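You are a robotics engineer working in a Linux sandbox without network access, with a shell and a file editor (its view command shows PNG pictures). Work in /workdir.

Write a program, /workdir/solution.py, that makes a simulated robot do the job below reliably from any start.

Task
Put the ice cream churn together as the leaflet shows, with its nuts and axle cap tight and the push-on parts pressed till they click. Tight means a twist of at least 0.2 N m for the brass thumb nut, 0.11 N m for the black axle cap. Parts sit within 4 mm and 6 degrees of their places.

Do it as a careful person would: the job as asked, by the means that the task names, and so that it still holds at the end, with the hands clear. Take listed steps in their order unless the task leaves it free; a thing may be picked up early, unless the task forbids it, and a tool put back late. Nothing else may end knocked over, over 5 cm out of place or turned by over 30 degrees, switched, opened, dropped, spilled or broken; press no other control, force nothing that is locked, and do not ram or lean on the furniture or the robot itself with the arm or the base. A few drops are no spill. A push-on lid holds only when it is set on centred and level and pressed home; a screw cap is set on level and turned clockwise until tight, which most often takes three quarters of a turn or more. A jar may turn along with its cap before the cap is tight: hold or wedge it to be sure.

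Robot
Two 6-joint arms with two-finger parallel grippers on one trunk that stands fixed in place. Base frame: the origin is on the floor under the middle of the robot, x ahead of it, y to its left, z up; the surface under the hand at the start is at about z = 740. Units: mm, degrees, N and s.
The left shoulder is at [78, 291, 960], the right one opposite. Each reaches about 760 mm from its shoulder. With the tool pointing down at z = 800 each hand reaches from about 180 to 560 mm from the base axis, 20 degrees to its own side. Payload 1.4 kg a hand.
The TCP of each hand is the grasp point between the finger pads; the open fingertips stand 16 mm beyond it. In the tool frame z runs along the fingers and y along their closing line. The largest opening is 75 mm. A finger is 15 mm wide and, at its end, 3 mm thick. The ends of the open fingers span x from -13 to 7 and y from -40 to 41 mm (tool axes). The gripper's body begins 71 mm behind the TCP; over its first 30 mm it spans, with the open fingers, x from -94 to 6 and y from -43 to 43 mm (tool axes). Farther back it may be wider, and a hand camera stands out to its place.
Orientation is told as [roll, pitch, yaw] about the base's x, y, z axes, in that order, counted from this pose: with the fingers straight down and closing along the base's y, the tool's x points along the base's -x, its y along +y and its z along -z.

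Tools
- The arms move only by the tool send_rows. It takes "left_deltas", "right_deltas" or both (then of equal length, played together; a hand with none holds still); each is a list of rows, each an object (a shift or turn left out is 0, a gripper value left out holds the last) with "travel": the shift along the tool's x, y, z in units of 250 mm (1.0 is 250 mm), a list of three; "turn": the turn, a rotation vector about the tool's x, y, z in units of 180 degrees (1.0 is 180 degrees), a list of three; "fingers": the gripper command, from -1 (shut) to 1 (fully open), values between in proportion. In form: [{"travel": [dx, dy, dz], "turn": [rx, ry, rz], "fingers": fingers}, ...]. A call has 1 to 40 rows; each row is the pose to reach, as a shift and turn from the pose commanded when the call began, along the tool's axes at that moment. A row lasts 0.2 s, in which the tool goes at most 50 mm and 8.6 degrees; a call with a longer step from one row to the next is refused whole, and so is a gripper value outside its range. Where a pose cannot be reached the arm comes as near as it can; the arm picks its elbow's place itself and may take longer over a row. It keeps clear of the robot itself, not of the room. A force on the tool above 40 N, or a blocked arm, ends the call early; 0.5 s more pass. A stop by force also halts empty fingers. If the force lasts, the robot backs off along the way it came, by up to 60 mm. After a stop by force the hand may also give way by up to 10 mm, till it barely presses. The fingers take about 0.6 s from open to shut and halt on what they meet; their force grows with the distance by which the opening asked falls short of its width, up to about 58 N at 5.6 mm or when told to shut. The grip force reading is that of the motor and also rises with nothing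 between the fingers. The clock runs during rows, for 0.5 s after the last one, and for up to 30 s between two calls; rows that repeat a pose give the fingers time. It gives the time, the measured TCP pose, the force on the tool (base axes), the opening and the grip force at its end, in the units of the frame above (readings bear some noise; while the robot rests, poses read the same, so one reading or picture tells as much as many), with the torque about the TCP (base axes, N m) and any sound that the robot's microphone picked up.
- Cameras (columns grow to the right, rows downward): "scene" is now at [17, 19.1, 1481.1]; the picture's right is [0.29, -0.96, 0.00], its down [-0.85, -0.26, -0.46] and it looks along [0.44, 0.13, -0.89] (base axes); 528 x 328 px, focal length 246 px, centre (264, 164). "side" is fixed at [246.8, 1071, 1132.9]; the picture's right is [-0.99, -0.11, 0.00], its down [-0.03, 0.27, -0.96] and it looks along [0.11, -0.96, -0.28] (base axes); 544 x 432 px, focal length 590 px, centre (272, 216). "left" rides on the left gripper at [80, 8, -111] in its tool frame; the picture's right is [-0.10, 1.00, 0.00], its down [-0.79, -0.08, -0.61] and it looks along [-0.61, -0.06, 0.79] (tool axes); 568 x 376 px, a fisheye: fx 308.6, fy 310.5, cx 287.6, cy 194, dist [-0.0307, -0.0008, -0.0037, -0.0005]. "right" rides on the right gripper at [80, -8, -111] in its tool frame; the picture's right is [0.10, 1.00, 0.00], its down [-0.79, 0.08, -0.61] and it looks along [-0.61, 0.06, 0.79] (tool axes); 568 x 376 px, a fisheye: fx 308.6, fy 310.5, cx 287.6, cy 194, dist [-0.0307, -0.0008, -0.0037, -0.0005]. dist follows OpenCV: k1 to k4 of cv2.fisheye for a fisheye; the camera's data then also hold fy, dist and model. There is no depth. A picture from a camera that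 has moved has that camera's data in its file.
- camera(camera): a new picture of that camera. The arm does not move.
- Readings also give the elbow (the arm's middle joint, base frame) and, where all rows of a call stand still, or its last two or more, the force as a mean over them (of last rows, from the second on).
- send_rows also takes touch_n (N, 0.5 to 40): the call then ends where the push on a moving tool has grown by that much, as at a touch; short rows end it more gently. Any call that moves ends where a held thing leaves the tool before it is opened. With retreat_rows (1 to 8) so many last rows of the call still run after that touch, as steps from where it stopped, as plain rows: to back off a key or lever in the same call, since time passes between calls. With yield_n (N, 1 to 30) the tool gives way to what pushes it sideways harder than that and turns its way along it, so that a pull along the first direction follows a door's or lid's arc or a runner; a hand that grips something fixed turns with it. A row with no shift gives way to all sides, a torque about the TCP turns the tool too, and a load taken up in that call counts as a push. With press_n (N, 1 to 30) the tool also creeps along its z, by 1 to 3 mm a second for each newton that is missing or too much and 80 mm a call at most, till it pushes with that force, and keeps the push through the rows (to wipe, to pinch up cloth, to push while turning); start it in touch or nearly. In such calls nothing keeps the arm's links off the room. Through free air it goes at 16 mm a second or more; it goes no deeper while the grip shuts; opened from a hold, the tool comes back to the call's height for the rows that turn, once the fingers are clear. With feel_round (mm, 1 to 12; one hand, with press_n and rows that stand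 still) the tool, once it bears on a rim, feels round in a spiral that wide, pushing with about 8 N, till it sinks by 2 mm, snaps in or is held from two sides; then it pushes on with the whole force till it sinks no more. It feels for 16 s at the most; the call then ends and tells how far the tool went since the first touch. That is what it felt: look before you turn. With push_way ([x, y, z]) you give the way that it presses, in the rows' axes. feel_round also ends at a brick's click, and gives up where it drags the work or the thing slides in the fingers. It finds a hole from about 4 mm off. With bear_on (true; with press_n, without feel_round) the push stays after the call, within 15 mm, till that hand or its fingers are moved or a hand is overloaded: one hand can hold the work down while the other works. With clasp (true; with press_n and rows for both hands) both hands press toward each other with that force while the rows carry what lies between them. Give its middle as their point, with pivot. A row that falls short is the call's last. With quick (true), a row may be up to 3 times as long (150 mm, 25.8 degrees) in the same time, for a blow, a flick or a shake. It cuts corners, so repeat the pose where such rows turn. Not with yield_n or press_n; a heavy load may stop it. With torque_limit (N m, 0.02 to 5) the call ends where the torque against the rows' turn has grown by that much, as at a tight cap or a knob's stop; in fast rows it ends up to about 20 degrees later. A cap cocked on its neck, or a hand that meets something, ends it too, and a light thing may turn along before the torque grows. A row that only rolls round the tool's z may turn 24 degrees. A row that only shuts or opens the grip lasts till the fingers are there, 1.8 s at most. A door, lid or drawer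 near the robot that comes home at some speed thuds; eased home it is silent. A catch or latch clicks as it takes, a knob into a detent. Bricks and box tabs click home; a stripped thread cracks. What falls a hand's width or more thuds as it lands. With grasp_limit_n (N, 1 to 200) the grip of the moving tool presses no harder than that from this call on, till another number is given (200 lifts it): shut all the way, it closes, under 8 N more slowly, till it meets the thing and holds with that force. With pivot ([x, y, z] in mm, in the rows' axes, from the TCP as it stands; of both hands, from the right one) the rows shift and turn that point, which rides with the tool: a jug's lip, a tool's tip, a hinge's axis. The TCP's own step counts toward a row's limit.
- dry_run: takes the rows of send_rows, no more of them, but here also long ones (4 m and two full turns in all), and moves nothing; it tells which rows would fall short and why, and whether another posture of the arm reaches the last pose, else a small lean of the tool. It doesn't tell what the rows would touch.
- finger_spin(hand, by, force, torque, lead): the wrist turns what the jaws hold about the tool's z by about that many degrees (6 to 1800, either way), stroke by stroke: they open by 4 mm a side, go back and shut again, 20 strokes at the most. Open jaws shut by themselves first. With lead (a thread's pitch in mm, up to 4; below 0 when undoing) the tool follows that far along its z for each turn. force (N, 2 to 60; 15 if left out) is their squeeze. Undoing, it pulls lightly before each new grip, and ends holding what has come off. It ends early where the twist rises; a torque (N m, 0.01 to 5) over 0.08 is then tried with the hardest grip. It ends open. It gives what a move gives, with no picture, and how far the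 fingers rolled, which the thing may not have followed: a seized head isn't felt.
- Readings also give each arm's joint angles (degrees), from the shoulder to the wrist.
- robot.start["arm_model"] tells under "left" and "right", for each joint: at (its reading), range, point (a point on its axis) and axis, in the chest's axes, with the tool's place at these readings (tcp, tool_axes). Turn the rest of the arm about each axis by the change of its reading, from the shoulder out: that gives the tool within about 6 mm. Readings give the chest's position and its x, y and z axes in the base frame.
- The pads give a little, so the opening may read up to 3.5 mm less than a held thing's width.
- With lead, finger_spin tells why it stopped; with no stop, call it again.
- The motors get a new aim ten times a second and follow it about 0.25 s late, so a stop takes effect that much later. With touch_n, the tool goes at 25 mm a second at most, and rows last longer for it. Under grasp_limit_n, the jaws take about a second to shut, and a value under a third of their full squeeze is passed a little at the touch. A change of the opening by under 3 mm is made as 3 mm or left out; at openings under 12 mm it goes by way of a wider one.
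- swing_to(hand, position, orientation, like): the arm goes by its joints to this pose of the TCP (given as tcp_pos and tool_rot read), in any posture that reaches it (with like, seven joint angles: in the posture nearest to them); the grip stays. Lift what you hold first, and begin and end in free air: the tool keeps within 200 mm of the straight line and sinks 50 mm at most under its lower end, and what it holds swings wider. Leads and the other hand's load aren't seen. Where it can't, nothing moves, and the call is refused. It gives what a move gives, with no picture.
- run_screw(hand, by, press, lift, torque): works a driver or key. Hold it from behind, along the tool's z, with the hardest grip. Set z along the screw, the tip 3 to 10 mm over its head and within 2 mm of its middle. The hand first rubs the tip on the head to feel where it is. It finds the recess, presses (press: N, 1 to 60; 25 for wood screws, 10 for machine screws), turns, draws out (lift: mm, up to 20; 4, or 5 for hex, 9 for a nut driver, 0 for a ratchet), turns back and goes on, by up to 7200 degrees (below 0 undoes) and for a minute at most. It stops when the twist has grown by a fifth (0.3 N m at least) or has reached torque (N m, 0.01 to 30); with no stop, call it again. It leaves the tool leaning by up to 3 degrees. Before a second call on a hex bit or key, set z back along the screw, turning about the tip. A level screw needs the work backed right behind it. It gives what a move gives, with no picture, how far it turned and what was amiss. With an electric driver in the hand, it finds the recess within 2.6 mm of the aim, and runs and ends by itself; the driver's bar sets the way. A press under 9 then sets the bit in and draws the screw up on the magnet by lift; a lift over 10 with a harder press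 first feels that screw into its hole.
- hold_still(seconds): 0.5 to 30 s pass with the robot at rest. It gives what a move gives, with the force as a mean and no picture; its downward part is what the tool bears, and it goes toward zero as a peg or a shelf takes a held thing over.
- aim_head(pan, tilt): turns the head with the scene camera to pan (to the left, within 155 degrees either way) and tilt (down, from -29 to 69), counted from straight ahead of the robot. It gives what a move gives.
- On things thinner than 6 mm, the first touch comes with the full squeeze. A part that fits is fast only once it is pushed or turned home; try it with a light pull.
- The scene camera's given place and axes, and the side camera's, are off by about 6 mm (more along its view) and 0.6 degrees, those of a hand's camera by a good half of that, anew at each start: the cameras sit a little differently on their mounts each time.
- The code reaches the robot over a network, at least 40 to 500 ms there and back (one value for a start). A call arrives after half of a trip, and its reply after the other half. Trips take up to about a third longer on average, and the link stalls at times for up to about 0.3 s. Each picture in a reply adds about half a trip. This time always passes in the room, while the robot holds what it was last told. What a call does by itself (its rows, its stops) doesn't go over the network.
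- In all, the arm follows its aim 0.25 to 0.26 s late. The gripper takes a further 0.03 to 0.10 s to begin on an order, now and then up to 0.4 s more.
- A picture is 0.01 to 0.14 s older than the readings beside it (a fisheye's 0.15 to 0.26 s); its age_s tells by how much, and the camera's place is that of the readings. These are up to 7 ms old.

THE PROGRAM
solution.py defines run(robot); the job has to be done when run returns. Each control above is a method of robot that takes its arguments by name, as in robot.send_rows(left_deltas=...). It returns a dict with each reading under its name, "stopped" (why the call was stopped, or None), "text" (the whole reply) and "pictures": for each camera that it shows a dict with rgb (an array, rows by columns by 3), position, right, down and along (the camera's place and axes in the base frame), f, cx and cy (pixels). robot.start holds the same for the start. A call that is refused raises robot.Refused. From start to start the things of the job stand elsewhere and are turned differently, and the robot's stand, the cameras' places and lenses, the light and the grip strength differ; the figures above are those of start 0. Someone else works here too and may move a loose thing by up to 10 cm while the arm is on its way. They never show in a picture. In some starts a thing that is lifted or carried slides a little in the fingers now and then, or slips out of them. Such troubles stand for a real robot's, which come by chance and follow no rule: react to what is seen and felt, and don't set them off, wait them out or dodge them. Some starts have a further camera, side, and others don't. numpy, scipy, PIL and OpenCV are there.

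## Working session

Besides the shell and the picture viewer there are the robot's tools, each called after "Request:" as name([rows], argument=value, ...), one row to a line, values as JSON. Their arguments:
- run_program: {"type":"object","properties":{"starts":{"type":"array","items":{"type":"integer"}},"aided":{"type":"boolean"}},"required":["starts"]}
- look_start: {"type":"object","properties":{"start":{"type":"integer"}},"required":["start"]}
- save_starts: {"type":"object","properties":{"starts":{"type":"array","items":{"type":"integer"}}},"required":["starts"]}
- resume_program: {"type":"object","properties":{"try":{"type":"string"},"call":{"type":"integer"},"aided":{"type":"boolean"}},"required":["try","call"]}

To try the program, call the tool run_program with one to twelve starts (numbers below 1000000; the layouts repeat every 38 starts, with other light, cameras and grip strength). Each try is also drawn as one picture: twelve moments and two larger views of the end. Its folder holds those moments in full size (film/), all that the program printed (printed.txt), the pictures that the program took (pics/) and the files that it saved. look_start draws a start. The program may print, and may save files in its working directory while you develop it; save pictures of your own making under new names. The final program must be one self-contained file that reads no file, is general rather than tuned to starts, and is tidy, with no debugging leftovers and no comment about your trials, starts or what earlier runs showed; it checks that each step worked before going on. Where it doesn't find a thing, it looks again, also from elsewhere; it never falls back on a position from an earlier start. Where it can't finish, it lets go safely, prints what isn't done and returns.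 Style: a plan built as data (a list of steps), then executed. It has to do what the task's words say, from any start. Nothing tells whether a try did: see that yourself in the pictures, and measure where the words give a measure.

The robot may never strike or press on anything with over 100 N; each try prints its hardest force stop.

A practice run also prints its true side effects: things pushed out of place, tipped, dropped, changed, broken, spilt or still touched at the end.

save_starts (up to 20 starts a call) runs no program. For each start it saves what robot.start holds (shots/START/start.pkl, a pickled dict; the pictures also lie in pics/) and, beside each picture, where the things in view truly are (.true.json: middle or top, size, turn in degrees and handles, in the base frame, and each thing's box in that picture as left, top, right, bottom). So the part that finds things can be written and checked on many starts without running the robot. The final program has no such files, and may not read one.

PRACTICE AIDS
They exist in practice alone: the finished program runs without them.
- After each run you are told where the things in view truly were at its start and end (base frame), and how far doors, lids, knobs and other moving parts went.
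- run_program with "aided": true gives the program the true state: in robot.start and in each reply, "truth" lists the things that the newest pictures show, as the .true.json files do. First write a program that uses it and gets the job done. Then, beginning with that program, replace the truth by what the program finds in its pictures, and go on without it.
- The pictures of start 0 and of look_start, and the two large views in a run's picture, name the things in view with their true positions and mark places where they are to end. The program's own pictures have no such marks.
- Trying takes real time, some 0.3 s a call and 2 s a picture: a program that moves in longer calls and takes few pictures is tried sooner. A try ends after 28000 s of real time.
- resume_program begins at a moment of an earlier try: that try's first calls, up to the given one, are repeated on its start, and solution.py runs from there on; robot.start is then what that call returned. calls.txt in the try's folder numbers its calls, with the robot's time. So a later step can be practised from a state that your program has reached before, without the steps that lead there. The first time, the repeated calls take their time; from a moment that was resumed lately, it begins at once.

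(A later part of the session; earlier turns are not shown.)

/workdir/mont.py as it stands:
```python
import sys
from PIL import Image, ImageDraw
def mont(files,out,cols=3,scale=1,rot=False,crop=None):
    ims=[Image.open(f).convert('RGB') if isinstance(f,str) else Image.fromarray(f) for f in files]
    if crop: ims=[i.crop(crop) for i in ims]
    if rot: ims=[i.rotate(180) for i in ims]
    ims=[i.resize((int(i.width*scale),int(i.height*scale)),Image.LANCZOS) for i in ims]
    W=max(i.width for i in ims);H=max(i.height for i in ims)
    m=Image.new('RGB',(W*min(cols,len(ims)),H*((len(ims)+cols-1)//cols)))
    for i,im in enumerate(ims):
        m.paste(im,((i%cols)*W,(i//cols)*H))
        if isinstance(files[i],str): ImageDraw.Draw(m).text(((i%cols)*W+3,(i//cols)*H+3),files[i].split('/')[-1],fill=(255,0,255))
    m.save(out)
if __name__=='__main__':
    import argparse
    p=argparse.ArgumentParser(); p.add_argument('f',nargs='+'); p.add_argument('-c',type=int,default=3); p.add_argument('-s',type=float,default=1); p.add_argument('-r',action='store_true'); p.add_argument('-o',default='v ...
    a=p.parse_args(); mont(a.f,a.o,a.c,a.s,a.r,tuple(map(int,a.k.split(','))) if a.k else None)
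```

```bash
cd /workdir && cat dev/vis0.py dev/shapes0.py dev/t1.py dev/collect1.py
```

```text
import sys; sys.path.insert(0,'/workdir/src')
from a_geom import *
import pickle
np.set_printoptions(precision=2,suppress=True,linewidth=200)
SIDE={'left':1,'right':-1}
def rpy2R(r): return rz(r[2])@ry(r[1])@rx(r[0])@DOWN_TOOL
def fk(h,q,frames=False):
    s=SIDE[h]; R=rz(-s*q[0]); p0=np.array([60,300.*s,960]); A=[(p0,-s*UP)]; p=p0+R@[20,0,0]
    A.append((p,R[:,1])); R=R@ry(q[1]); p=p+R@[0,0,264]
    A.append((p,R[:,1])); R=R@ry(q[2]); p=p+R@[-60,0,245]
    A.append((p,R[:,1])); R=R@ry(q[3]); p=p+R@[0,0,74]
    A.append((p,-s*R[:,0])); R=R@rx(-s*(q[4]-90)); A.append((p,-s*R[:,2])); R=R@rz(-s*q[5]); p=p+R@[44,0,166.3]
    return (pose(p,R),A) if frames else pose(p,R)
def ik(h,T):
    p,R=T[:3,3],T[:3,:3]
    s=SIDE[h]; w=p-R@[44,0,166.3]-[60,300*s,960]
    az=heading(w); M=rz(-az)@R
    phi,b,c=Rotation.from_matrix(M).as_euler('YXZ',degrees=True); phi=phi%360
    r=np.hypot(w[0],w[1])-20-74*np.sin(np.radians(phi)); z=w[2]-74*np.cos(np.radians(phi))
    L=np.hypot(60,245); k=(r*r+z*z-264**2-L*L)/(2*264*L)
    if abs(k)>1: return None
    e=np.arccos(k); q2=np.degrees(np.arctan2(r,z)-np.arctan2(L*np.sin(e),264+L*np.cos(e))); q3=np.degrees(e+np.arctan2(60,245))
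    return np.array([-s*az,q2,q3,phi-q2-q3,90-s*b,-s*c])
def campose(pic):
    R=np.array([pic['right'],pic['down'],pic['along']],float).T; u,_,v=np.linalg.svd(R); return pose(pic['position'],u@v)
class Lens:
    def __init__(s,pic):
        s.f=np.array([pic['f'],pic.get('fy',pic['f'])]); s.c=np.array([pic['cx'],pic['cy']]); s.k=pic.get('dist') if pic.get('model')=='fisheye' else None
    def project(s,P):
        if s.k is None: return P[...,:2]/np.maximum(P[...,2:],1e-3)*s.f+s.c
        r=np.hypot(P[...,0],P[...,1])+1e-9; t=np.arctan2(r,P[...,2]); t2=np.minimum(t*t,2.5); k=s.k
        return P[...,:2]*(t*(1+t2*(k[0]+t2*(k[1]+t2*(k[2]+t2*k[3]))))/r)[...,None]*s.f+s.c
class Shape:
    def __init__(s,step=4): s.P=[];s.T=[];s.cones=[];s.discs=[];s.boxes=[];s.step=step;s.sil=[]
    def line(s,a,b,n=None):
        a,b=np.array(a,float),np.array(b,float); n=n or max(1,int(norm(b-a)/s.step+0.013))
        t=(np.arange(n)+.5)/n; s.P.append(a+t[:,None]*(b-a)); s.T.append(np.tile(unit(b-a),(n,1))); return s
    def ring(s,r,z,at=(0,0),n=None):
        n=n or max(10,int(2*np.pi*r/s.step)); a=np.arange(n)*2*np.pi/n
        s.P.append(np.c_[at[0]+r*np.cos(a),at[1]+r*np.sin(a),a*0+z]); s.T.append(np.c_[-np.sin(a),np.cos(a),a*0]); return s
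    def rect(s,x0,x1,y0,y1,z,n=(None,None)):
        c=[(x0,y0,z),(x1,y0,z),(x1,y1,z),(x0,y1,z)]
        for i in range(4): s.line(c[i],c[(i+1)%4],n[i%2])
        return s
    def box(s,x0,x1,y0,y1,z0,z1,edges='tbv',n=(None,None,None)):
        s.boxes.append((min(x0,x1),min(y0,y1),z0,max(x0,x1),max(y0,y1),z1))
        if 't' in edges: s.rect(x0,x1,y0,y1,z1,n)
        if 'b' in edges: s.rect(x0,x1,y0,y1,z0,n)
        if 'v' in edges:
            for x in(x0,x1):
                for y in(y0,y1): s.line((x,y,z0),(x,y,z1),n[2])
        return s
    def wall(s,r0,z0,r1,z1,at=(0,0),n=None):
        s.cones.append((at[0],at[1],r0,z0,r1,z1)); n=max(1,int((z1-z0)/s.step)) if n is None else n
        for t in (np.arange(n)+.5)/max(n,1): s.sil.append((at[0],at[1],z0+t*(z1-z0),r0+t*(r1-r0),(r1-r0)/(z1-z0)))
        return s
    def disc(s,r0,r1,z,at=(0,0)): s.discs.append((at[0],at[1],r0,r1,z)); return s
    def done(s):
        s.P=np.concatenate(s.P); s.T=np.concatenate(s.T); s.sil=np.array(s.sil,float).reshape(-1,5); return s
    def edges(s,eye):
        if not len(s.sil): return s.P,s.T
        c=s.sil[:,:3]; r=s.sil[:,3]; k=s.sil[:,4]; d=eye-c; D=np.hypot(d[:,0],d[:,1])+1e-6
        cosa=(r+k*d[:,2])/D; a0=np.arctan2(d[:,1],d[:,0]); da=np.arccos(np.clip(cosa,-1,1)); P=[s.P];T=[s.T]
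        for a in(a0-da,a0+da):
            u=np.c_[np.cos(a),np.sin(a),a*0]; P.append(c+r[:,None]*u); T.append(unit(u*k[:,None]+UP)*(abs(cosa)<.97)[:,None])
        return np.concatenate(P),np.concatenate(T)
    def hides(s,P,eye,eps=0.6):
        d=eye-P; L=norm(d); d=d/L[:,None]; d[abs(d)<1e-9]=1e-9; hit=np.zeros(len(P),bool)
        for b in s.boxes:
            t0=(np.array(b[:3])+.1-P)/d; t1=(np.array(b[3:])-.1-P)/d; a=np.minimum(t0,t1).max(1); e=np.maximum(t0,t1).min(1); hit|=(e>a)&(e>0)&(a<L)
        for x,y,r0,r1,z in s.discs:
            t=(z-P[:,2])/d[:,2]; r=np.hypot(P[:,0]+t*d[:,0]-x,P[:,1]+t*d[:,1]-y); hit|=(t>eps)&(t<L)&(r>=r0)&(r<r1)
        for x,y,r0,z0,r1,z1 in s.cones:
            k=(r1-r0)/(z1-z0); px,py=P[:,0]-x,P[:,1]-y; r=r0-.05+k*(P[:,2]-z0)
            A=d[:,0]**2+d[:,1]**2-(k*d[:,2])**2; B=px*d[:,0]+py*d[:,1]-r*k*d[:,2]; C=px*px+py*py-r*r; D=B*B-A*C; q=np.sqrt(np.maximum(D,0))
            for t in((-B-q)/A,(-B+q)/A):
                z=P[:,2]+t*d[:,2]; hit|=(D>0)&(t>eps)&(t<L)&(z>z0)&(z<z1)
        return hit
def sample(img,uv):
    sh=uv.shape[:-1]; uv=uv.reshape(-1,2).astype(np.float32); n=len(uv); w=1024; pad=(-n)%w
    m=np.concatenate([uv,np.zeros((pad,2),np.float32)]).reshape(-1,w,2)
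    o=cv2.remap(img,m,None,cv2.INTER_LINEAR,borderMode=cv2.BORDER_CONSTANT)
    return o.reshape((-1,)+img.shape[2:])[:n].reshape(sh+img.shape[2:])
def profile(img,uv,nrm,reach,step=0.5):
    o=np.arange(-reach-1,reach+1.01,step); tan=np.c_[-nrm[:,1],nrm[:,0]]
    g=uv[:,None,None]+o[None,None,:,None]*nrm[:,None,None]+np.array([-1.2,0,1.2])[None,:,None,None]*tan[:,None,None]
    v=sample(img,g).mean(1); d=v[:,2:]-v[:,:-2]
    return o[1:-1],norm(d)/(2*step)
def peaks(img,uv,nrm,reach,floor=4):
    o,g=profile(img,uv,nrm,reach); a,b,c=g[:,:-2],g[:,1:-1],g[:,2:]; o=o[1:-1]
    pk=(b>a)&(b>=c)&(b>floor); sc=np.where(pk,np.sqrt(b)*np.exp(-.5*(o/(.6*reach))**2),0); i=sc.argmax(1); k=np.arange(len(i))
    a,b,c=a[k,i],b[k,i],c[k,i]
    return o[i]+.5*.5*(a-c)/np.minimum(a-2*b+c,-1e-6)*(sc[k,i]>0),b*(sc[k,i]>0)
def load(run):
    L=pickle.load(open(f'/workdir/runs/{run}/log.pkl','rb')); return L
def truthpose(t): return pose(np.array(t['centre'])-[0,0,t['size'][2]/2],rz(t['yaw']))
from vis0 import *
def cyl(s,r,z0,z1,at=(0,0),bore=0,bottom=True,top=True):
    s.wall(r,z0,r,z1,at).disc(bore,r,z1,at)
    if top: s.ring(r,z1,at)
    if bottom: s.ring(r,z0,at)
    if bore: s.ring(bore,z1,at).wall(bore+.1,z0,bore+.1,z1,at,0)
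    return s
def pail(r0=70.3,r1=78,h=111.5,ri=69.8,a0=18.7,a1=28.6,b0=85.2,b1=95.2,hp=1.1,ringo=50.3,ringi=44.5,ringz=13,bw=14,bx0=76.8,bx1=102,bx2=81.8,bz1=129,bz0=124,bzl=84,sx=90,sr=3.9,sz=147):
    s=Shape(6); R=lambda z: r0+(r1-r0)*z/h
    s.ring(r0,0).ring(r1,h).ring(ri,h).wall(r0,0,r1,h).wall(r0-8,0,ri+.1,h,n=0).disc(ri,r1,h).disc(0,r0-1,8)
    for z in(a0,a1,b0,b1): s.ring(R(z)+hp,z)
    s.ring(ringo,ringz).ring(ringi,ringz); s.step=3
    for k in(-1,1):
        s.box(k*bx0,k*bx1,-bw,bw,bz0,bz1,'tv').box(k*bx0,k*bx2,-bw,bw,bzl,bz0,'bv').line((k*bx1,-bw,bz0),(k*bx1,bw,bz0))
        cyl(s,sr,bz1,sz,(k*sx,0),top=False)
    return s
def can(r=42,ri=39,h=100): return Shape(5).ring(r,h).ring(ri,h).ring(r,0).wall(r,0,r,h).disc(ri,r,h).disc(0,r,3)
def lid(r=45,z=8,k=13,zk=21,b=4.9): s=Shape(4).ring(r,z).disc(0,r,z); s.step=2.5; return cyl(s,k,z,zk,bore=b)
def bridge(L=103,w=16,h=8,x0=-20,x1=64,pw=27,ph=12,pz=8,hx=90,hr=4.7,cr=6,cx=0,ax=36,ar=4,az=46):
    s=Shape(3); s.box(-L,L,-w,w,0,h).box(x0,x1,-pw,pw,pz,ph); s.ring(hr,h,(hx,0)).ring(hr,h,(-hx,0)).ring(cr,ph,(cx,0)); return cyl(s,ar,ph,az,(ax,0),top=False)
def dasher(R=37,ri=27,t=2,h=71,hi=62,lo=8,cr=7,cz=88,sr=4,top=136):
    s=Shape(4)
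    for k in(-1,1):
        for b in ((k*ri,k*R,0,h),(k*4,k*ri,hi,h),(k*4,k*ri,0,lo)):
            e='tbv' if b[2]==0 and b[3]==h else 'tb'
            s.box(b[0],b[1],-t,t,b[2],b[3],e).box(-t,t,b[0],b[1],b[2],b[3],e)
    cyl(s,cr,h,cz); cyl(s,sr,cz,top,top=False,bottom=False); return s.wall(sr,lo,sr,hi)
def big(r=22,h=8,r2=10,h2=14,r3=7.8,h3=26,r4=7,h4=28,b=4.3):
    s=Shape(2); s.wall(r,0,r,h,n=0).disc(0,r,h); cyl(s,r2,h,h2); cyl(s,r3,h2,h3,top=False,bottom=False); return s.ring(r4,h4).ring(b,h4)
def small(b=4,h=10): return Shape(2).ring(b,h).disc(0,12,h).wall(12,0,12,10,n=0)
def nut(r=13.3,h=14.5,b=4.2,z0=2.5): return cyl(Shape(2.5),r,z0,h,bore=b)
def cap(r=11.7,h=12): return cyl(Shape(2.5),r,0,h)
def cover(a=45,b=30,h=19,x=14,r=12): return Shape(3).box(-a,a,-b,b,0,h).ring(r,h,(x,0))
def crank(y0=28.5,r0=14,b=8.3,h0=10,y1=-31.5,r1=11,h1=10,w=7,ha=9,pr=4,pz=23):
    s=Shape(2.5); cyl(s,r0,0,h0,(0,y0),b); cyl(s,r1,0,h1,(0,y1)); cyl(s,pr,h1,pz,(0,y1),top=False); s.box(-w,w,y1+9,y0-12,0,ha,'')
    for x in(-w,w):
        for z in(0,ha): s.line((x,y1+10,z),(x,y0-13,z))
    return s
def grip(r0=11,r1=12,z1=31,r2=6,z2=38,b=5): return Shape(2.5).ring(r0,0).ring(b,0).disc(0,r0,0).wall(r0,0,r1,z1).wall(r1,z1,r2,z2).disc(0,r2,z2).ring(r2,z2)
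def board(a=120,b=150,h=10): return Shape(8).box(-a,a,-b,b,0,7.5,'b').rect(-a,a,-b,b,h)
F={'wooden churn pail':pail,'cream can':can,'can lid':lid,'green gear bridge':bridge,'white dasher':dasher,'large yellow gear':big,'small orange gear':small,'brass thumb nut':nut,'black axle cap':cap,'clear gear cover':cover,'green crank':crank,'blue gear board':board,'grey can board':board}
import inspect
def defaults(f): return {k:float(v.default) for k,v in inspect.signature(f).parameters.items()}
from vis0 import *
sys.path.insert(0,'/workdir'); from mont import mont
run=sys.argv[1]
L=load(run); C=[e for e in L if e['kind']=='cam' and e['c'] in SIDE]
T={t['name']:t for e in C for t in e['truth']}
def board(): return Shape(8).box(-120,120,-150,150,0,11,'t').done()
S={'blue gear board':board(),'grey can board':board(),
 'wooden churn pail':Shape(6).ring(78,115).ring(70,0).wall(70,0,78,115).done(),
 'cream can':Shape(5).ring(42,100).wall(42,0,42,100).done(),'can lid':Shape(5).ring(45,8).ring(12,22).done(),
 'large yellow gear':Shape(5).ring(21,9).done(),'small orange gear':Shape(5).ring(11,10).ring(4,10).done(),'black axle cap':Shape(4).ring(12,15).ring(12,0).wall(12,0,12,15).disc(0,12,15).done(),
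 'clear gear cover':Shape(5).box(-45,45,-30,30,0,19,'t').done()}
X={n:truthpose(T[n]) for n in S}
for n in X: X[n][2,3]=T[n]['foot_top_z'][0]
mask={}
for h in SIDE:
    m=np.percentile([e['pic']['rgb'].max(2) for e in C if e['c']==h and not e['tag']],60,axis=0)>85
    mask[h]=cv2.erode(np.pad(m[1:-1,1:-1],1).astype(np.uint8),np.ones((9,9))).astype(np.float32)
def world(cam):
    P=[];Tn=[]
    for n in S:
        p,t=S[n].edges(apply(inv(X[n]),cam[:3,3])); P.append(apply(X[n],p)); Tn.append(t@X[n][:3,:3].T)
    P=np.concatenate(P);Tn=np.concatenate(Tn); v=norm(Tn)>0
    for n in S:
        if 'board' not in n: v&=~S[n].hides(apply(inv(X[n]),P),apply(inv(X[n]),cam[:3,3]))
    return P[v],Tn[v]
out=[];ims=[]
for e in C:
    h=e['c']; pic=e['pic']; cam=campose(pic); ln=Lens(pic); img=cv2.GaussianBlur(pic['rgb'].astype(np.float32),(0,0),0.7)
    if e['tag']: continue
    P,Tn=world(cam); Pc=apply(inv(cam),P); uv=ln.project(Pc); t=unit(ln.project(apply(inv(cam),P+Tn*.1))-uv)
    gx,gy=cv2.Sobel(img,-1,1,0)/8,cv2.Sobel(img,-1,0,1)/8; a,b,c=(gx*gx).sum(2),(gx*gy).sum(2),(gy*gy).sum(2)
    F=cv2.GaussianBlur(np.dstack([c-a,-2*b])/(a+c+50)[...,None]*mask[h][...,None],(0,0),2.5); d=np.c_[t[:,0]**2-t[:,1]**2,2*t[:,0]*t[:,1]]
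    g=np.arange(-7,7.1,.7); W=np.array(np.meshgrid(g,g,np.arange(-6,6.1,1.2))).reshape(3,-1).T; Rs=Rotation.from_rotvec(W,degrees=True).as_matrix()
    piv=np.array([0,0,137.])
    sc=(sample(F,ln.project(((Pc-piv)@Rs+piv).astype(np.float32)))*d).sum((1,2)); i=sc.argmax()
    cam2=cam@pose(piv)@pose(rotation=Rs[i])@pose(-piv)
    for reach in(10,8,6,4,3,2,2):
        P,Tn=world(cam2); f=lambda x,P: ln.project(apply(inv(cam2@twist(x)),P)); uv=f(np.zeros(6),P); ok=sample(mask[h],uv)>.99; P,Tn,uv=P[ok],Tn[ok],uv[ok]
        t=unit(f(np.zeros(6),P+.1*Tn)-uv); nr=np.c_[-t[:,1],t[:,0]]; r,st=peaks(img,uv,nr,reach)
        J=np.array([((f(v*.01,P)-uv)*nr).sum(1)/.01 for v in np.eye(6)]).T; x=np.zeros(6)
        for it in range(6):
            w=(st>0)/(1+((r-J@x)/(reach*.25))**2); H=J.T@(J*w[:,None])+np.diag([.05]*3+[.2]*3)*reach; x=np.linalg.solve(H,J.T@(w*r))
        cam2=cam2@twist(x)
    inl=((abs(r-J@x)<1)&(st>0))
    tool=pose(e['state'][h+'_tcp_pos'],rpy2R(e['state'][h+'_tool_rot'])); M=inv(tool)@cam
    err=untwist(inv(tool)@cam2@inv(M))
    out.append(dict(h=h,cam=cam,cam2=cam2,H=H,inl=inl.mean(),n=inl.sum(),tool=tool,M=M,q=np.delete(e['state'][h+'_joint angles'],2)))
    if len(out)%5==0: print(h,out[-1]['q'],err,round(inl.mean(),2),inl.sum(),untwist(M))
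    im=pic['rgb'].copy()
    for p,k in zip(uv,inl): im[int(p[1]+.5),int(p[0]+.5)]=(0,255,0) if k else (255,0,255)
    ims.append(im)
pickle.dump(out,open(f'/workdir/runs/{run}/poses.pkl','wb'))
mont(ims[3::17],'/workdir/v/a.png',2,1.5)
import numpy as np, time, pickle, json
from scipy.spatial.transform import Rotation as Rot
R0=np.diag([-1.,1.,-1.])
def rpy2R(r): return Rot.from_euler('xyz',r,degrees=True).as_matrix()@R0
def R2rpy(R): return Rot.from_matrix(R@R0).as_euler('xyz',degrees=True)
np.set_printoptions(precision=2,suppress=True,linewidth=200)
class Bot:
    def __init__(s,robot):
        s.r=robot; s.last=robot.start; s.log=[]; s.v=False
        s.cmd={h:(np.array(s.last[h+'_tcp_pos']),rpy2R(s.last[h+'_tool_rot'])) for h in('left','right')}
    def pose(s,h): return np.array(s.last[h+'_tcp_pos']),rpy2R(s.last[h+'_tool_rot'])
    def move(s,h,p,rpy=None,f=None,step=40,hold=0,**kw):
        p0,Ra=s.cmd[h]; p=np.array(p,float); Rb=Ra if rpy is None else (rpy2R(rpy) if np.ndim(rpy)==1 else rpy)
        d=Ra.T@(p-p0); w=Rot.from_matrix(Ra.T@Rb).as_rotvec(degrees=True)
        n=int(max(1,np.ceil(np.linalg.norm(d)/step),np.ceil(np.linalg.norm(w)/8)))
        rows=[dict(travel=list(d*k/n/250),turn=list(w*k/n/180)) for k in list(range(1,n+1))+[n]*hold]
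        if f is not None:
            for r in rows: r['fingers']=f
        t=time.time()
        s.last=s.r.send_rows(**{h+'_deltas':rows},**kw); s.cmd[h]=(p,Rb)
        s.log.append(dict(kind='move',h=h,p=p,R=Rb,kw=kw,**{k:v for k,v in s.last.items() if k not in('truth',)}))
        if s.v: print(h,'cmd',p,R2rpy(Rb),'got',s.last[h+'_tcp_pos'],s.last[h+'_tool_rot'],'q',s.last[h+'_joint angles'],'F',s.last[h+'_contact_force'],s.last['stopped'],list(s.last.get('pictures',{})),round(time.time()-t,2),s.last['time'])
        return s.last
    def cam(s,c,tag=''):
        r=s.r.camera(camera=c); s.log.append(dict(kind='cam',c=c,tag=tag,pic=r['pictures'][c],truth=r.get('truth'),state={k:v for k,v in s.last.items() if k not in('truth','pictures','text')})); return r
    def save(s): pickle.dump(s.log,open('log.pkl','wb'))
def rot(ax,deg):
    c,s=np.cos(np.radians(deg)),np.sin(np.radians(deg))
    return np.array({'x':[[1,0,0],[0,c,-s],[0,s,c]],'y':[[c,0,s],[0,1,0],[-s,0,c]],'z':[[c,-s,0],[s,c,0],[0,0,1]]}[ax],float)
SIDE={'left':1,'right':-1}
LIM=np.array([[-148,173],[-88,118],[2,175],[-88,88],[2,178],[-118,118.]])
def q6of(q): return np.delete(np.array(q,float),2)
def fk(h,q):
    s=SIDE[h]; R=rot('z',-s*q[0]); p=np.array([60,300.*s,960])+R@[20,0,0]
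    R=R@rot('y',q[1]); p=p+R@[0,0,264]
    R=R@rot('y',q[2]); p=p+R@[-60,0,245]
    R=R@rot('y',q[3]); p=p+R@[0,0,74]
    R=R@rot('x',-s*(q[4]-90))@rot('z',-s*q[5]); p=p+R@[44.1,0,166.4]
    return p,R
def ik(h,p,R):
    s=SIDE[h]; w=p-R@[44.1,0,166.4]-[60,300*s,960]
    az=np.degrees(np.arctan2(w[1],w[0])); M=rot('z',-az)@R
    phi,b,c=Rot.from_matrix(M).as_euler('YXZ',degrees=True); phi=phi%360
    r=np.hypot(w[0],w[1])-20-74*np.sin(np.radians(phi)); z=w[2]-74*np.cos(np.radians(phi))
    L=np.hypot(60,245); k=(r*r+z*z-264**2-L*L)/(2*264*L)
    if abs(k)>1: return None
    e=np.arccos(k); q2=np.degrees(np.arctan2(r,z)-np.arctan2(L*np.sin(e),264+L*np.cos(e))); q3=np.degrees(e+np.arctan2(60,245))
    return np.array([-s*az,q2,q3,phi-q2-q3,90-s*b,-s*c])
def ok(h,p,R,m=2):
    q=ik(h,np.array(p,float),R)
    return q is not None and np.all(q>LIM[:,0]+m) and np.all(q<LIM[:,1]-m) and q[2]>25
def path_ok(b,h,p,R):
    p0,Ra=b.cmd[h]; w=Rot.from_matrix(Ra.T@R).as_rotvec()
    return all(ok(h,p0+(p-p0)*t,Ra@Rot.from_rotvec(w*t).as_matrix()) for t in np.linspace(0.05,1,20))
def run(robot):
    b=Bot(robot); rng=np.random.default_rng(1)
    T={t['name']:np.array(t['centre']) for t in robot.start['truth']}
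    park={h:([150,520*SIDE[h],1000],[0,0,60*SIDE[h]]) for h in SIDE}
    for h in SIDE: b.move(h,[300,350*SIDE[h],1000],[0,0,0]); b.move(h,*park[h])
    b.cam('scene'); b.cam('side')
    for h in SIDE:
        b.move(h,[300,350*SIDE[h],1000],[0,0,0])
        for f in (-1,-0.5,0,0.5,1):
            b.move(h,b.cmd[h][0],f=f,hold=4); b.cam(h,'finger')
        n=0
        while n<50:
            if n<36:
                c=T['grey can board' if h=='left' else 'blue gear board'] if n%3 else T['wooden churn pail']
                p=np.r_[c[:2]+rng.uniform(-120,120,2),rng.uniform(940,1010)]
            elif n==36: p=np.r_[T['grey can board' if h=='left' else 'blue gear board'][:2]+[-70,0],950]
            elif h=='right': p=np.r_[T['blue gear board'][:2]+rng.uniform([-110,-110],[130,50]),rng.uniform(810,880)]
            else: p=np.r_[T['grey can board'][:2]+rng.uniform([-100,-80],[0,40]),rng.uniform(850,900)]
            az=np.degrees(np.arctan2(p[1]-300*SIDE[h],p[0]-60))
            R=rot('z',az)@rot('y',-rng.uniform(-15,40 if n<36 else 10))@rot('x',rng.uniform(-15,15))@rot('z',rng.uniform(-90,90)*(1 if n<36 else 0.7))@R0
            cam=p+R@[130,0,-150]
            if cam[0]<200 and cam[2]<960: continue
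            if not path_ok(b,h,p,R): continue
            b.move(h,p,R,hold=2); b.cam(h); n+=1
            e=np.linalg.norm(b.pose(h)[0]-p)
            if e>15 or b.last['stopped']: print(h,n,e,b.last['text'])
        p=b.cmd[h][0]; b.move(h,[p[0],p[1],950],[0,0,0]); b.move(h,[300,350*SIDE[h],1000],[0,0,0]); b.move(h,*park[h])
    b.save()
```

View /workdir/start0/pics/000_scene.png

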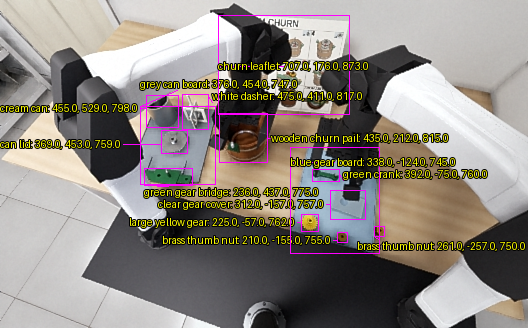

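```bash
cd /workdir && ls runs/00[4-7]*/pics | head -80; ls runs/008_start5/pics | head -20; cat dev/t4.py dev/ba.py; cat tools_truth.py; cat shots/1/pics/*scene*.true.json | head -60
```

```text
runs/004_start0/pics:
000_left.json
000_left.png
000_right.json
000_right.png
000_scene.json
000_scene.png
000_side.json
000_side.png
002_right.json
002_right.png
004_left.json
004_left.png
007_left.json
007_left.png
009_left.json
009_left.png
011_left.json
011_left.png
013_left.json
013_left.png
015_left.json
015_left.png
018_left.json
018_left.png
020_left.json
020_left.png
022_left.json
022_left.png
024_left.json
024_left.png
026_left.json
026_left.png
029_left.json
029_left.png
031_left.json
031_left.png

runs/005_start6/pics:
000_left.json
000_left.png
000_right.json
000_right.png
000_scene.json
000_scene.png
000_side.json
000_side.png
005_left.json
005_left.png
007_left.json
007_left.png
009_left.json
009_left.png
011_left.json
011_left.png
014_left.json
014_left.png
016_left.json
016_left.png

runs/006_start6/pics:
000_left.json
000_left.png
000_right.json
000_right.png
000_scene.json
000_scene.png
000_side.json
000_side.png
005_left.json
005_left.png
007_left.json
007_left.png
009_left.json
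009_left.png
011_left.json
011_left.png
014_left.json
014_left.png
016_left.json
000_left.json
000_left.png
000_right.json
000_right.png
000_scene.json
000_scene.png
000_side.json
000_side.png
006_scene.json
006_scene.png
007_side.json
007_side.png
011_left.json
011_left.png
013_left.json
013_left.png
016_left.json
016_left.png
018_left.json
018_left.png
from vis0 import *
def grav(h,q):
    T,A=fk(h,q,True); P=[a[0] for a in A]
    m=[(1.2,(P[1]+P[2])/2,1),(1.0,(P[2]+P[3])/2,2),(.45,P[3]*.3+P[4]*.7,3),(.4,apply(T,[-44,0,-140]),4),(.6,apply(T,[-40,0,-80]),5)]
    return np.array([sum(np.cross(c-A[j][0],[0,0,-9.81*k])@A[j][1] for k,c,l in m if l>=j) for j in range(6)])/1000
def tw(cam,p,a): R=cam[:3,:3]; return np.r_[R.T@np.cross(a,cam[:3,3]-p)*np.pi/180,R.T@a]
def tr(cam,a): return np.r_[cam[:3,:3].T@a,0,0,0]
sets=[]
for run in ('008_start5','008_start2','008_start24'):
  D=pickle.load(open(f'/workdir/runs/{run}/poses2.pkl','rb')); L=load(run)
  cmds=[pose(L[i-1]['p'],L[i-1]['R']) for i,e in enumerate(L) if e['kind']=='cam' and e['c'] in SIDE and not e['tag']]
  for e,c in zip(D,cmds): e['cmd']=c
  for h in SIDE:
    d=[e for e in D if e['h']==h]
    for i,e in enumerate(d):
        e['q']=ik(h,e['tool']); e['L']=np.linalg.cholesky(np.linalg.inv(np.linalg.inv(e['H'])*4+np.diag([.04]*3+[.003]*3))).T; e['s']=np.sign(e['q']-d[i-1]['q']); e['lag']=ik(h,e['cmd'])-e['q']
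    M=twist(np.mean([untwist(e['M']) for e in d],0)); x=np.zeros(15)
    def model(x,e): return pose(x[12:15])@fk(h,e['q']+x[:6])@twist(x[6:12])@M
    f=lambda x: np.concatenate([e['L']@untwist(inv(model(x,e))@e['cam2']) for e in d])
    for it in range(6):
        r=f(x); J=np.array([(r-f(x+.01*v))/.01 for v in np.eye(15)]).T; w=np.repeat(1/(1+(r.reshape(-1,6)**2).sum(1)/(20 if it>2 else 1e4)),6); x+=np.linalg.solve(J.T@(J*w[:,None])+np.eye(15)*.05,J.T@(w*r)-.05*x)
    Fe={}
    for e in d:
        q=e['q']+x[:6]; T,A=fk(h,q,True); cam=T@M; g=grav(h,q); c={}
        for j in range(6):
            t=tw(cam,*A[j]); c[f'q{j+1}']=t; c[f'g{j+1}']=t*g[j]; c[f'sg{j+1}']=t*np.tanh(g[j]/.03); c[f's{j+1}']=t*e['s'][j]; c[f'lag{j+1}']=t*e['lag'][j]; c[f'slag{j+1}']=t*np.sign(e['lag'][j]); c[f'sin{j+1}']=t*np.sin(np.radians(q[j])); c[f'cos{j+1}']=t*np.cos(np.radians(q[j]))
        for k,v in zip('xyz',np.eye(3)):
            c['bt'+k]=tr(cam,v); c['br'+k]=tw(cam,A[0][0],v); c['mt'+k]=tr(cam,T[:3,:3]@v); c['mr'+k]=tw(cam,T[:3,3],T[:3,:3]@v)
        t=A[1][1]; c['lat']=tr(cam,t); c['twist1']=tw(cam,A[1][0],np.cross(t,UP)); c['rad']=tr(cam,np.cross(t,UP))
        for j in(1,2,3): u=unit(A[j+1][0]-A[j][0]); c[f'len{j+1}']=tr(cam,u); c[f'twist{j+1}']=tw(cam,A[j+1][0],u); c[f'bend{j+1}']=tw(cam,A[j+1][0],np.cross(u,t))
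        c['twist5']=tw(cam,A[4][0],np.cross(A[4][1],A[5][1]))
        for k in c: Fe.setdefault(k,[]).append(e['L']@c[k])
    sets.append((run,h,x,f(x),{k:np.concatenate(v) for k,v in Fe.items()},d))
use=[f'q{j}' for j in range(1,7)]+[a+k for a in('mt','mr','bt') for k in 'xyz']
def fit(s,use):
    J=np.array([s[4][k] for k in use]).T; r=s[3]; y=np.zeros(len(use))
    for it in range(12):
        c=((r-J@y).reshape(-1,6)**2).sum(1); w=np.repeat(1/(1+c/8),6); y=np.linalg.solve(J.T@(J*w[:,None])+np.eye(len(y))*.02,J.T@(w*r))
    return 8*np.log1p(c/8).sum(),y,r-J@y
print([round(fit(s,use)[0]) for s in sets])
for it in range(9):
    sc=sorted((sum(fit(s,use+[k])[0] for s in sets),k) for k in sets[0][4] if k not in use); use.append(sc[0][1])
    print([(k,round(c)) for c,k in sc[:5]],np.array([fit(s,use)[1][-1] for s in sets]))
    if it==4:
      for s in sets:
        c,y,r=fit(s,use); y[:15]+=s[2]; print(s[0],s[1],y)
        R=np.array([np.linalg.solve(e['L'],a) for e,a in zip(s[5],r.reshape(-1,6))]); print('     med res',np.median(abs(R),0))
for s in sets:
    lag=np.array([e['lag'] for e in s[5]]); sg=np.array([e['s'] for e in s[5]]); g=np.array([grav(s[1],e['q']) for e in s[5]])
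    o=[np.linalg.lstsq(np.c_[sg[:,j],g[:,j]*(j in(1,2,3)),np.ones(len(g))],lag[:,j],rcond=1e-5)[0] for j in range(6)]
    print(s[0],s[1],*o,lag.std(0))
from shapes0 import *
sys.path.insert(0,'/workdir'); from mont import mont
import os
def grav(h,q):
    T,A=fk(h,q,True); P=[a[0] for a in A]
    m=[(1.2,(P[1]+P[2])/2,1),(1.0,(P[2]+P[3])/2,2),(.45,P[3]*.3+P[4]*.7,3),(.4,apply(T,[-44,0,-140]),4),(.6,apply(T,[-40,0,-80]),5)]
    return np.array([sum(np.cross(c-A[j][0],[0,0,-9.81*k])@A[j][1] for k,c,l in m if l>=j) for j in range(6)])/1000
run=sys.argv[1]
C=[e for e in load(run) if e['kind']=='cam' and e['c'] in SIDE and not e['tag']]; D=pickle.load(open(f'/workdir/runs/{run}/poses2.pkl','rb'))
T={}
for e in C:
    for t in e['truth']:
        if t['name'] in F and t['tilt']<6 and not any(n==t['name'] and norm(np.subtract(c,t['centre']))<5 for n,c in T): T[(t['name'],tuple(t['centre']))]=t
O=[dict(n=t['name'],X0=truthpose(t),x=np.zeros(6),tilt=t['tilt']) for t in T.values()]
for o,t in zip(O,T.values()):
    if not t['tilt']: o['X0'][2,3]=t['foot_top_z'][0]
SP={f:defaults(f) for f in set(F.values())}
mask={h:cv2.erode(np.pad((np.percentile([e['pic']['rgb'].max(2) for e in C if e['c']==h],60,axis=0)>85)[1:-1,1:-1],1).astype(np.uint8),np.ones((9,9))).astype(np.float32) for h in SIDE}
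val={};sig={}
for i,o in enumerate(O): val['o',i]=np.zeros(6); sig['o',i]=np.array([.4,.4,.1,.05,.05,.4]) if not o['tilt'] else np.array([3,3,3,4,4,.5])
for f,p in SP.items(): val['s',f]=np.zeros(len(p)); sig['s',f]=np.ones(len(p))*3
for i,d in enumerate(D): val['v',i]=np.zeros(6); sig['v',i]=np.array([20]*3+[5.]*3)
for h in SIDE: val['l',h]=np.zeros(5); sig['l',h]=np.array([2,2,2,2,1.])*float(os.environ.get('LS',1))
off={};n=0
for k in val: off[k]=np.arange(n,n+len(val[k])); n+=len(val[k])
def mk(f,v): return f(**{k:a+b for (k,a),b in zip(SP[f].items(),v)}).done()
def lens(pic,v): l=Lens(pic); l.f=l.f+v[:2]; l.c=l.c+v[2:4]; l.k=np.array(l.k)+[v[4]*.01,0,0,0]; return l
IM=[cv2.GaussianBlur(e['pic']['rgb'].astype(np.float32),(0,0),0.5) for e in C]
for reach in(3,3,2,2,1.5,1.5,1.5):
    S={f:mk(f,val['s',f]) for f in SP}; dS={f:[mk(f,val['s',f]+1e-4*v) for v in np.eye(len(SP[f]))] for f in SP}
    X=[o['X0']@twist(val['o',i]) for i,o in enumerate(O)]
    H=np.zeros((n,n)); g=np.zeros(n); res=[]; ims=[]
    for j,(e,d) in enumerate(zip(C,D)):
        h=e['c']; cam=d['cam2']@twist(val['v',j]); ln=lens(e['pic'],val['l',h]); eye=cam[:3,3]; im=cv2.resize(e['pic']['rgb'],None,fx=3,fy=3,interpolation=cv2.INTER_CUBIC) if reach==1.5 else None
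        for i,o in enumerate(O):
            f=F[o['n']]; le=apply(inv(X[i]),eye); P,Tn=S[f].edges(le); W=apply(X[i],P); A=inv(cam)@X[i]; Pc=apply(A,P); uv=ln.project(Pc)
            k=np.flatnonzero((norm(Tn)>0)&(sample(mask[h],uv)>.99))
            for i2,o2 in enumerate(O):
                if len(k): k=k[~S[F[o2['n']]].hides(apply(inv(X[i2]),W[k]),apply(inv(X[i2]),eye))]
            if len(k)<4: continue
            P,Tn,Pc,uv=P[k],Tn[k],Pc[k],uv[k]
            G=np.stack([(ln.project(Pc+.01*v)-uv)/.01 for v in np.eye(3)],2); t=unit(np.einsum('nij,nj->ni',G,Tn@A[:3,:3].T)); nr=np.c_[-t[:,1],t[:,0]]
            gc=np.einsum('ni,nij->nj',nr,G); go=gc@A[:3,:3]; r,st=peaks(IM[j],uv,nr,reach)
            Js=[]
            for s2 in dS[f]:
                P2=s2.edges(le)[0]; Js.append(((P2[k]-P)*go).sum(1)/1e-4 if len(P2)==len(W) else 0*r)
            J=np.c_[-gc,-np.cross(Pc,gc)*np.pi/180,go,np.cross(P,go)*np.pi/180,np.array(Js).T,np.array([((lens(e['pic'],val['l',h]+.01*v).project(Pc)-uv)*nr).sum(1)/.01 for v in np.eye(5)]).T]
            idx=np.r_[off['v',j],off['o',i],off['s',f],off['l',h]]; w=(st>0)*np.minimum(st/15,1)/(1+(r/(reach*.3))**2)/.5**2*(.02 if 'board' in o['n'] else 1)*np.minimum(1,(250/norm(Pc))**2)
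            H[np.ix_(idx,idx)]+=J.T@(J*w[:,None]); g[idx]+=J.T@(w*r); res.append(r[st>0])
            if im is not None:
                for p,a,b in zip(uv,r,st): cv2.circle(im,(int(p[0]*3+1.5),int(p[1]*3+1.5)),1,(0,255,0) if b>0 and abs(a)<.7 else (255,0,255),-1)
        if im is not None and j%10==4: cv2.imwrite(f'/workdir/v/ba{j}.png',im[...,::-1])
    Hv=[H[np.ix_(off['v',j],off['v',j])].copy() for j in range(len(D))]
    for k in val: H[off[k],off[k]]+=1/sig[k]**2; g[off[k]]-=val[k]/sig[k]**2
    dx=np.linalg.solve(H,g)
    for k in val: val[k]+=dx[off[k]]*1.3
    print(reach,np.median(abs(np.concatenate(res))))
for f in sorted(SP,key=lambda f:f.__name__): print(f.__name__,','.join(f'{k}={a+b:.1f}' for (k,a),b in zip(SP[f].items(),val['s',f])))
for h in SIDE: print(h,val['l',h])
for j,d in enumerate(D): d['cam2']=d['cam2']@twist(val['v',j]); d['H']=Hv[j]+np.eye(6)*1e-3
pickle.dump(D,open(f'/workdir/runs/{run}/poses2.pkl','wb'))
import json,glob,pickle
def truth(s):
    T={}
    for f in sorted(glob.glob(f'shots/{s}/pics/*.true.json')):
        for t in json.load(open(f))['things']:
            T[(t['name'],tuple(t['centre']))]=t
    return sorted(T.values(),key=lambda t:t['name'])
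if __name__=='__main__':
    import collections
    by=collections.defaultdict(list)
    for s in range(38):
        for t in truth(s): by[t['name']].append((s,t))
    for n,l in by.items():
        print('==',n,len(l), set(tuple(t['size']) for s,t in l), set(k for s,t in l for k in t))
        print('; '.join(f"{s}:{int(t['centre'][0])},{int(t['centre'][1])},{int(t['centre'][2])} y{int(t['yaw'])} t{t['tilt']}" for s,t in l))
{"time_s": 0.0, "things": [{"name": "wooden churn pail", "centre": [404.0, 84.0, 815.0], "size": [204.0, 156.0, 150.0], "yaw": 110.0, "tilt": 0, "foot_top_z": [740.0, 890.0], "box": [199, 138, 254, 202]}, {"name": "cream can", "centre": [601.0, 352.0, 794.0], "size": [84.0, 84.0, 100.0], "yaw": 167.0, "tilt": 7, "foot_top_z": [739.0, 849.0], "box": [95, 154, 137, 190]}, {"name": "white dasher", "centre": [483.0, 308.0, 817.0], "size": [74.0, 74.0, 139.0], "yaw": -102.0, "tilt": 0, "foot_top_z": [748.0, 887.0], "box": [136, 184, 166, 209]}, {"name": "can lid", "centre": [399.0, 387.0, 759.0], "size": [90.0, 90.0, 22.0], "yaw": -102.0, "tilt": 0, "foot_top_z": [748.0, 770.0], "box": [132, 221, 162, 251]}, {"name": "green gear bridge", "centre": [313.0, 439.0, 780.0], "size": [206.0, 54.0, 50.0], "yaw": 83.0, "tilt": 0, "foot_top_z": [755.0, 804.0], "box": [120, 248, 181, 290]}, {"name": "large yellow gear", "centre": [316.0, -224.0, 762.0], "size": [44.0, 44.0, 28.0], "yaw": 75.0, "tilt": 0, "foot_top_z": [748.0, 776.0], "box": [317, 135, 333, 151]}, {"name": "brass thumb nut", "centre": [440.0, -425.0, 750.0], "size": [27.0, 27.0, 15.0], "yaw": -77.0, "tilt": 26, "foot_top_z": [736.0, 764.0]}, {"name": "brass thumb nut", "centre": [263.0, -233.0, 755.0], "size": [27.0, 27.0, 15.0], "yaw": 5.0, "tilt": 0, "foot_top_z": [748.0, 763.0], "box": [333, 150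, 342, 159]}, {"name": "small orange gear", "centre": [282.0, -364.0, 753.0], "size": [24.0, 24.0, 10.0], "yaw": -6.0, "tilt": 0, "foot_top_z": [748.0, 758.0], "box": [361, 123, 371, 132]}, {"name": "clear gear cover", "centre": [382.0, -313.0, 757.0], "size": [90.0, 60.0, 19.0], "yaw": 105.0, "tilt": 0, "foot_top_z": [748.0, 767.0], "box": [319, 102, 346, 128]}, {"name": "green crank", "centre": [457.0, -245.0, 760.0], "size": [28.0, 85.0, 25.0], "yaw": 4.0, "tilt": 0, "foot_top_z": [748.0, 773.0], "box": [293, 97, 313, 115]}, {"name": "black axle cap", "centre": [309.0, -306.0, 756.0], "size": [24.0, 24.0, 16.0], "yaw": -41.0, "tilt": 0, "foot_top_z": [748.0, 764.0], "box": [343, 127, 351, 135]}, {"name": "red crank grip", "centre": [494.0, -335.0, 760.0], "size": [24.0, 24.0, 38.0], "yaw": 84.0, "tilt": 88, "foot_top_z": [747.0, 772.0], "box": [313, 76, 324, 85]}, {"name": "blue gear board", "centre": [406.0, -296.0, 745.0], "size": [240.0, 300.0, 11.0], "yaw": -86.0, "tilt": 0, "foot_top_z": [740.0, 751.0], "box": [268, 61, 380, 167]}, {"name": "grey can board", "centre": [407.0, 385.0, 747.0], "size": [240.0, 300.0, 15.0], "yaw": -102.0, "tilt": 0, "foot_top_z": [740.0, 755.0], "box": [93, 173, 202, 296]}]}
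```

```bash
cd /workdir && ls runs/006_start6/pics/*.png runs/007_start0/pics/*.png; python3 mont.py runs/007_start0/pics/0[0-9][1-9]_*.png -c 3 -s 1 -o v/a.png
```

```text
runs/006_start6/pics/000_left.png
runs/006_start6/pics/000_right.png
runs/006_start6/pics/000_scene.png
runs/006_start6/pics/000_side.png
runs/006_start6/pics/005_left.png
runs/006_start6/pics/007_left.png
runs/006_start6/pics/009_left.png
runs/006_start6/pics/011_left.png
runs/006_start6/pics/014_left.png
runs/006_start6/pics/016_left.png
runs/006_start6/pics/018_left.png
runs/006_start6/pics/020_left.png
runs/006_start6/pics/023_left.png
runs/006_start6/pics/029_right.png
runs/006_start6/pics/031_right.png
runs/006_start6/pics/034_right.png
runs/006_start6/pics/036_right.png
runs/006_start6/pics/038_right.png
runs/007_start0/pics/000_left.png
runs/007_start0/pics/000_right.png
runs/007_start0/pics/000_scene.png
runs/007_start0/pics/000_side.png
runs/007_start0/pics/005_left.png
runs/007_start0/pics/007_left.png
runs/007_start0/pics/009_left.png
runs/007_start0/pics/011_left.png
runs/007_start0/pics/018_right.png
runs/007_start0/pics/020_right.png
runs/007_start0/pics/022_right.png
runs/007_start0/pics/024_right.png
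```

View /workdir/v/a.png

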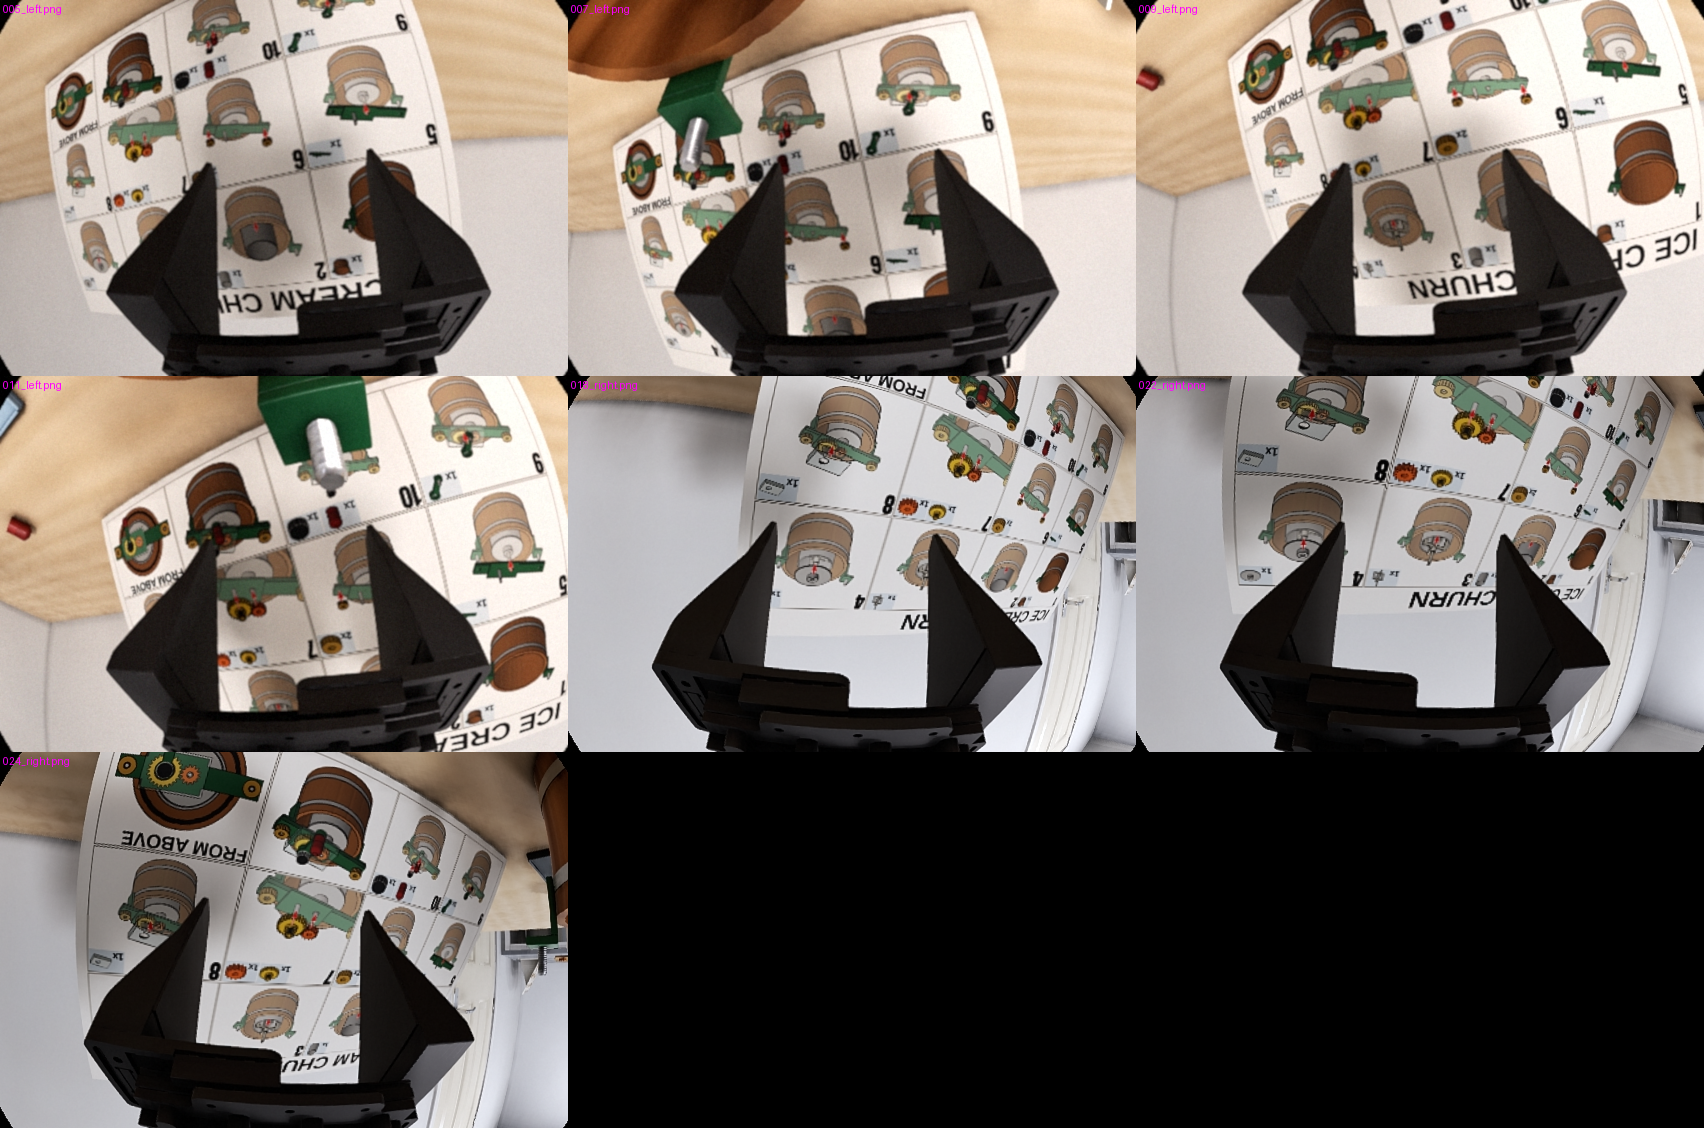

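```bash
cd /workdir && python3 mont.py runs/006_start6/pics/0{05,09,11,14,16,20,23,29,31,34,36,38}_*.png -c 3 -s 1.1 -o v/a.png
```

```text
(no output)
```

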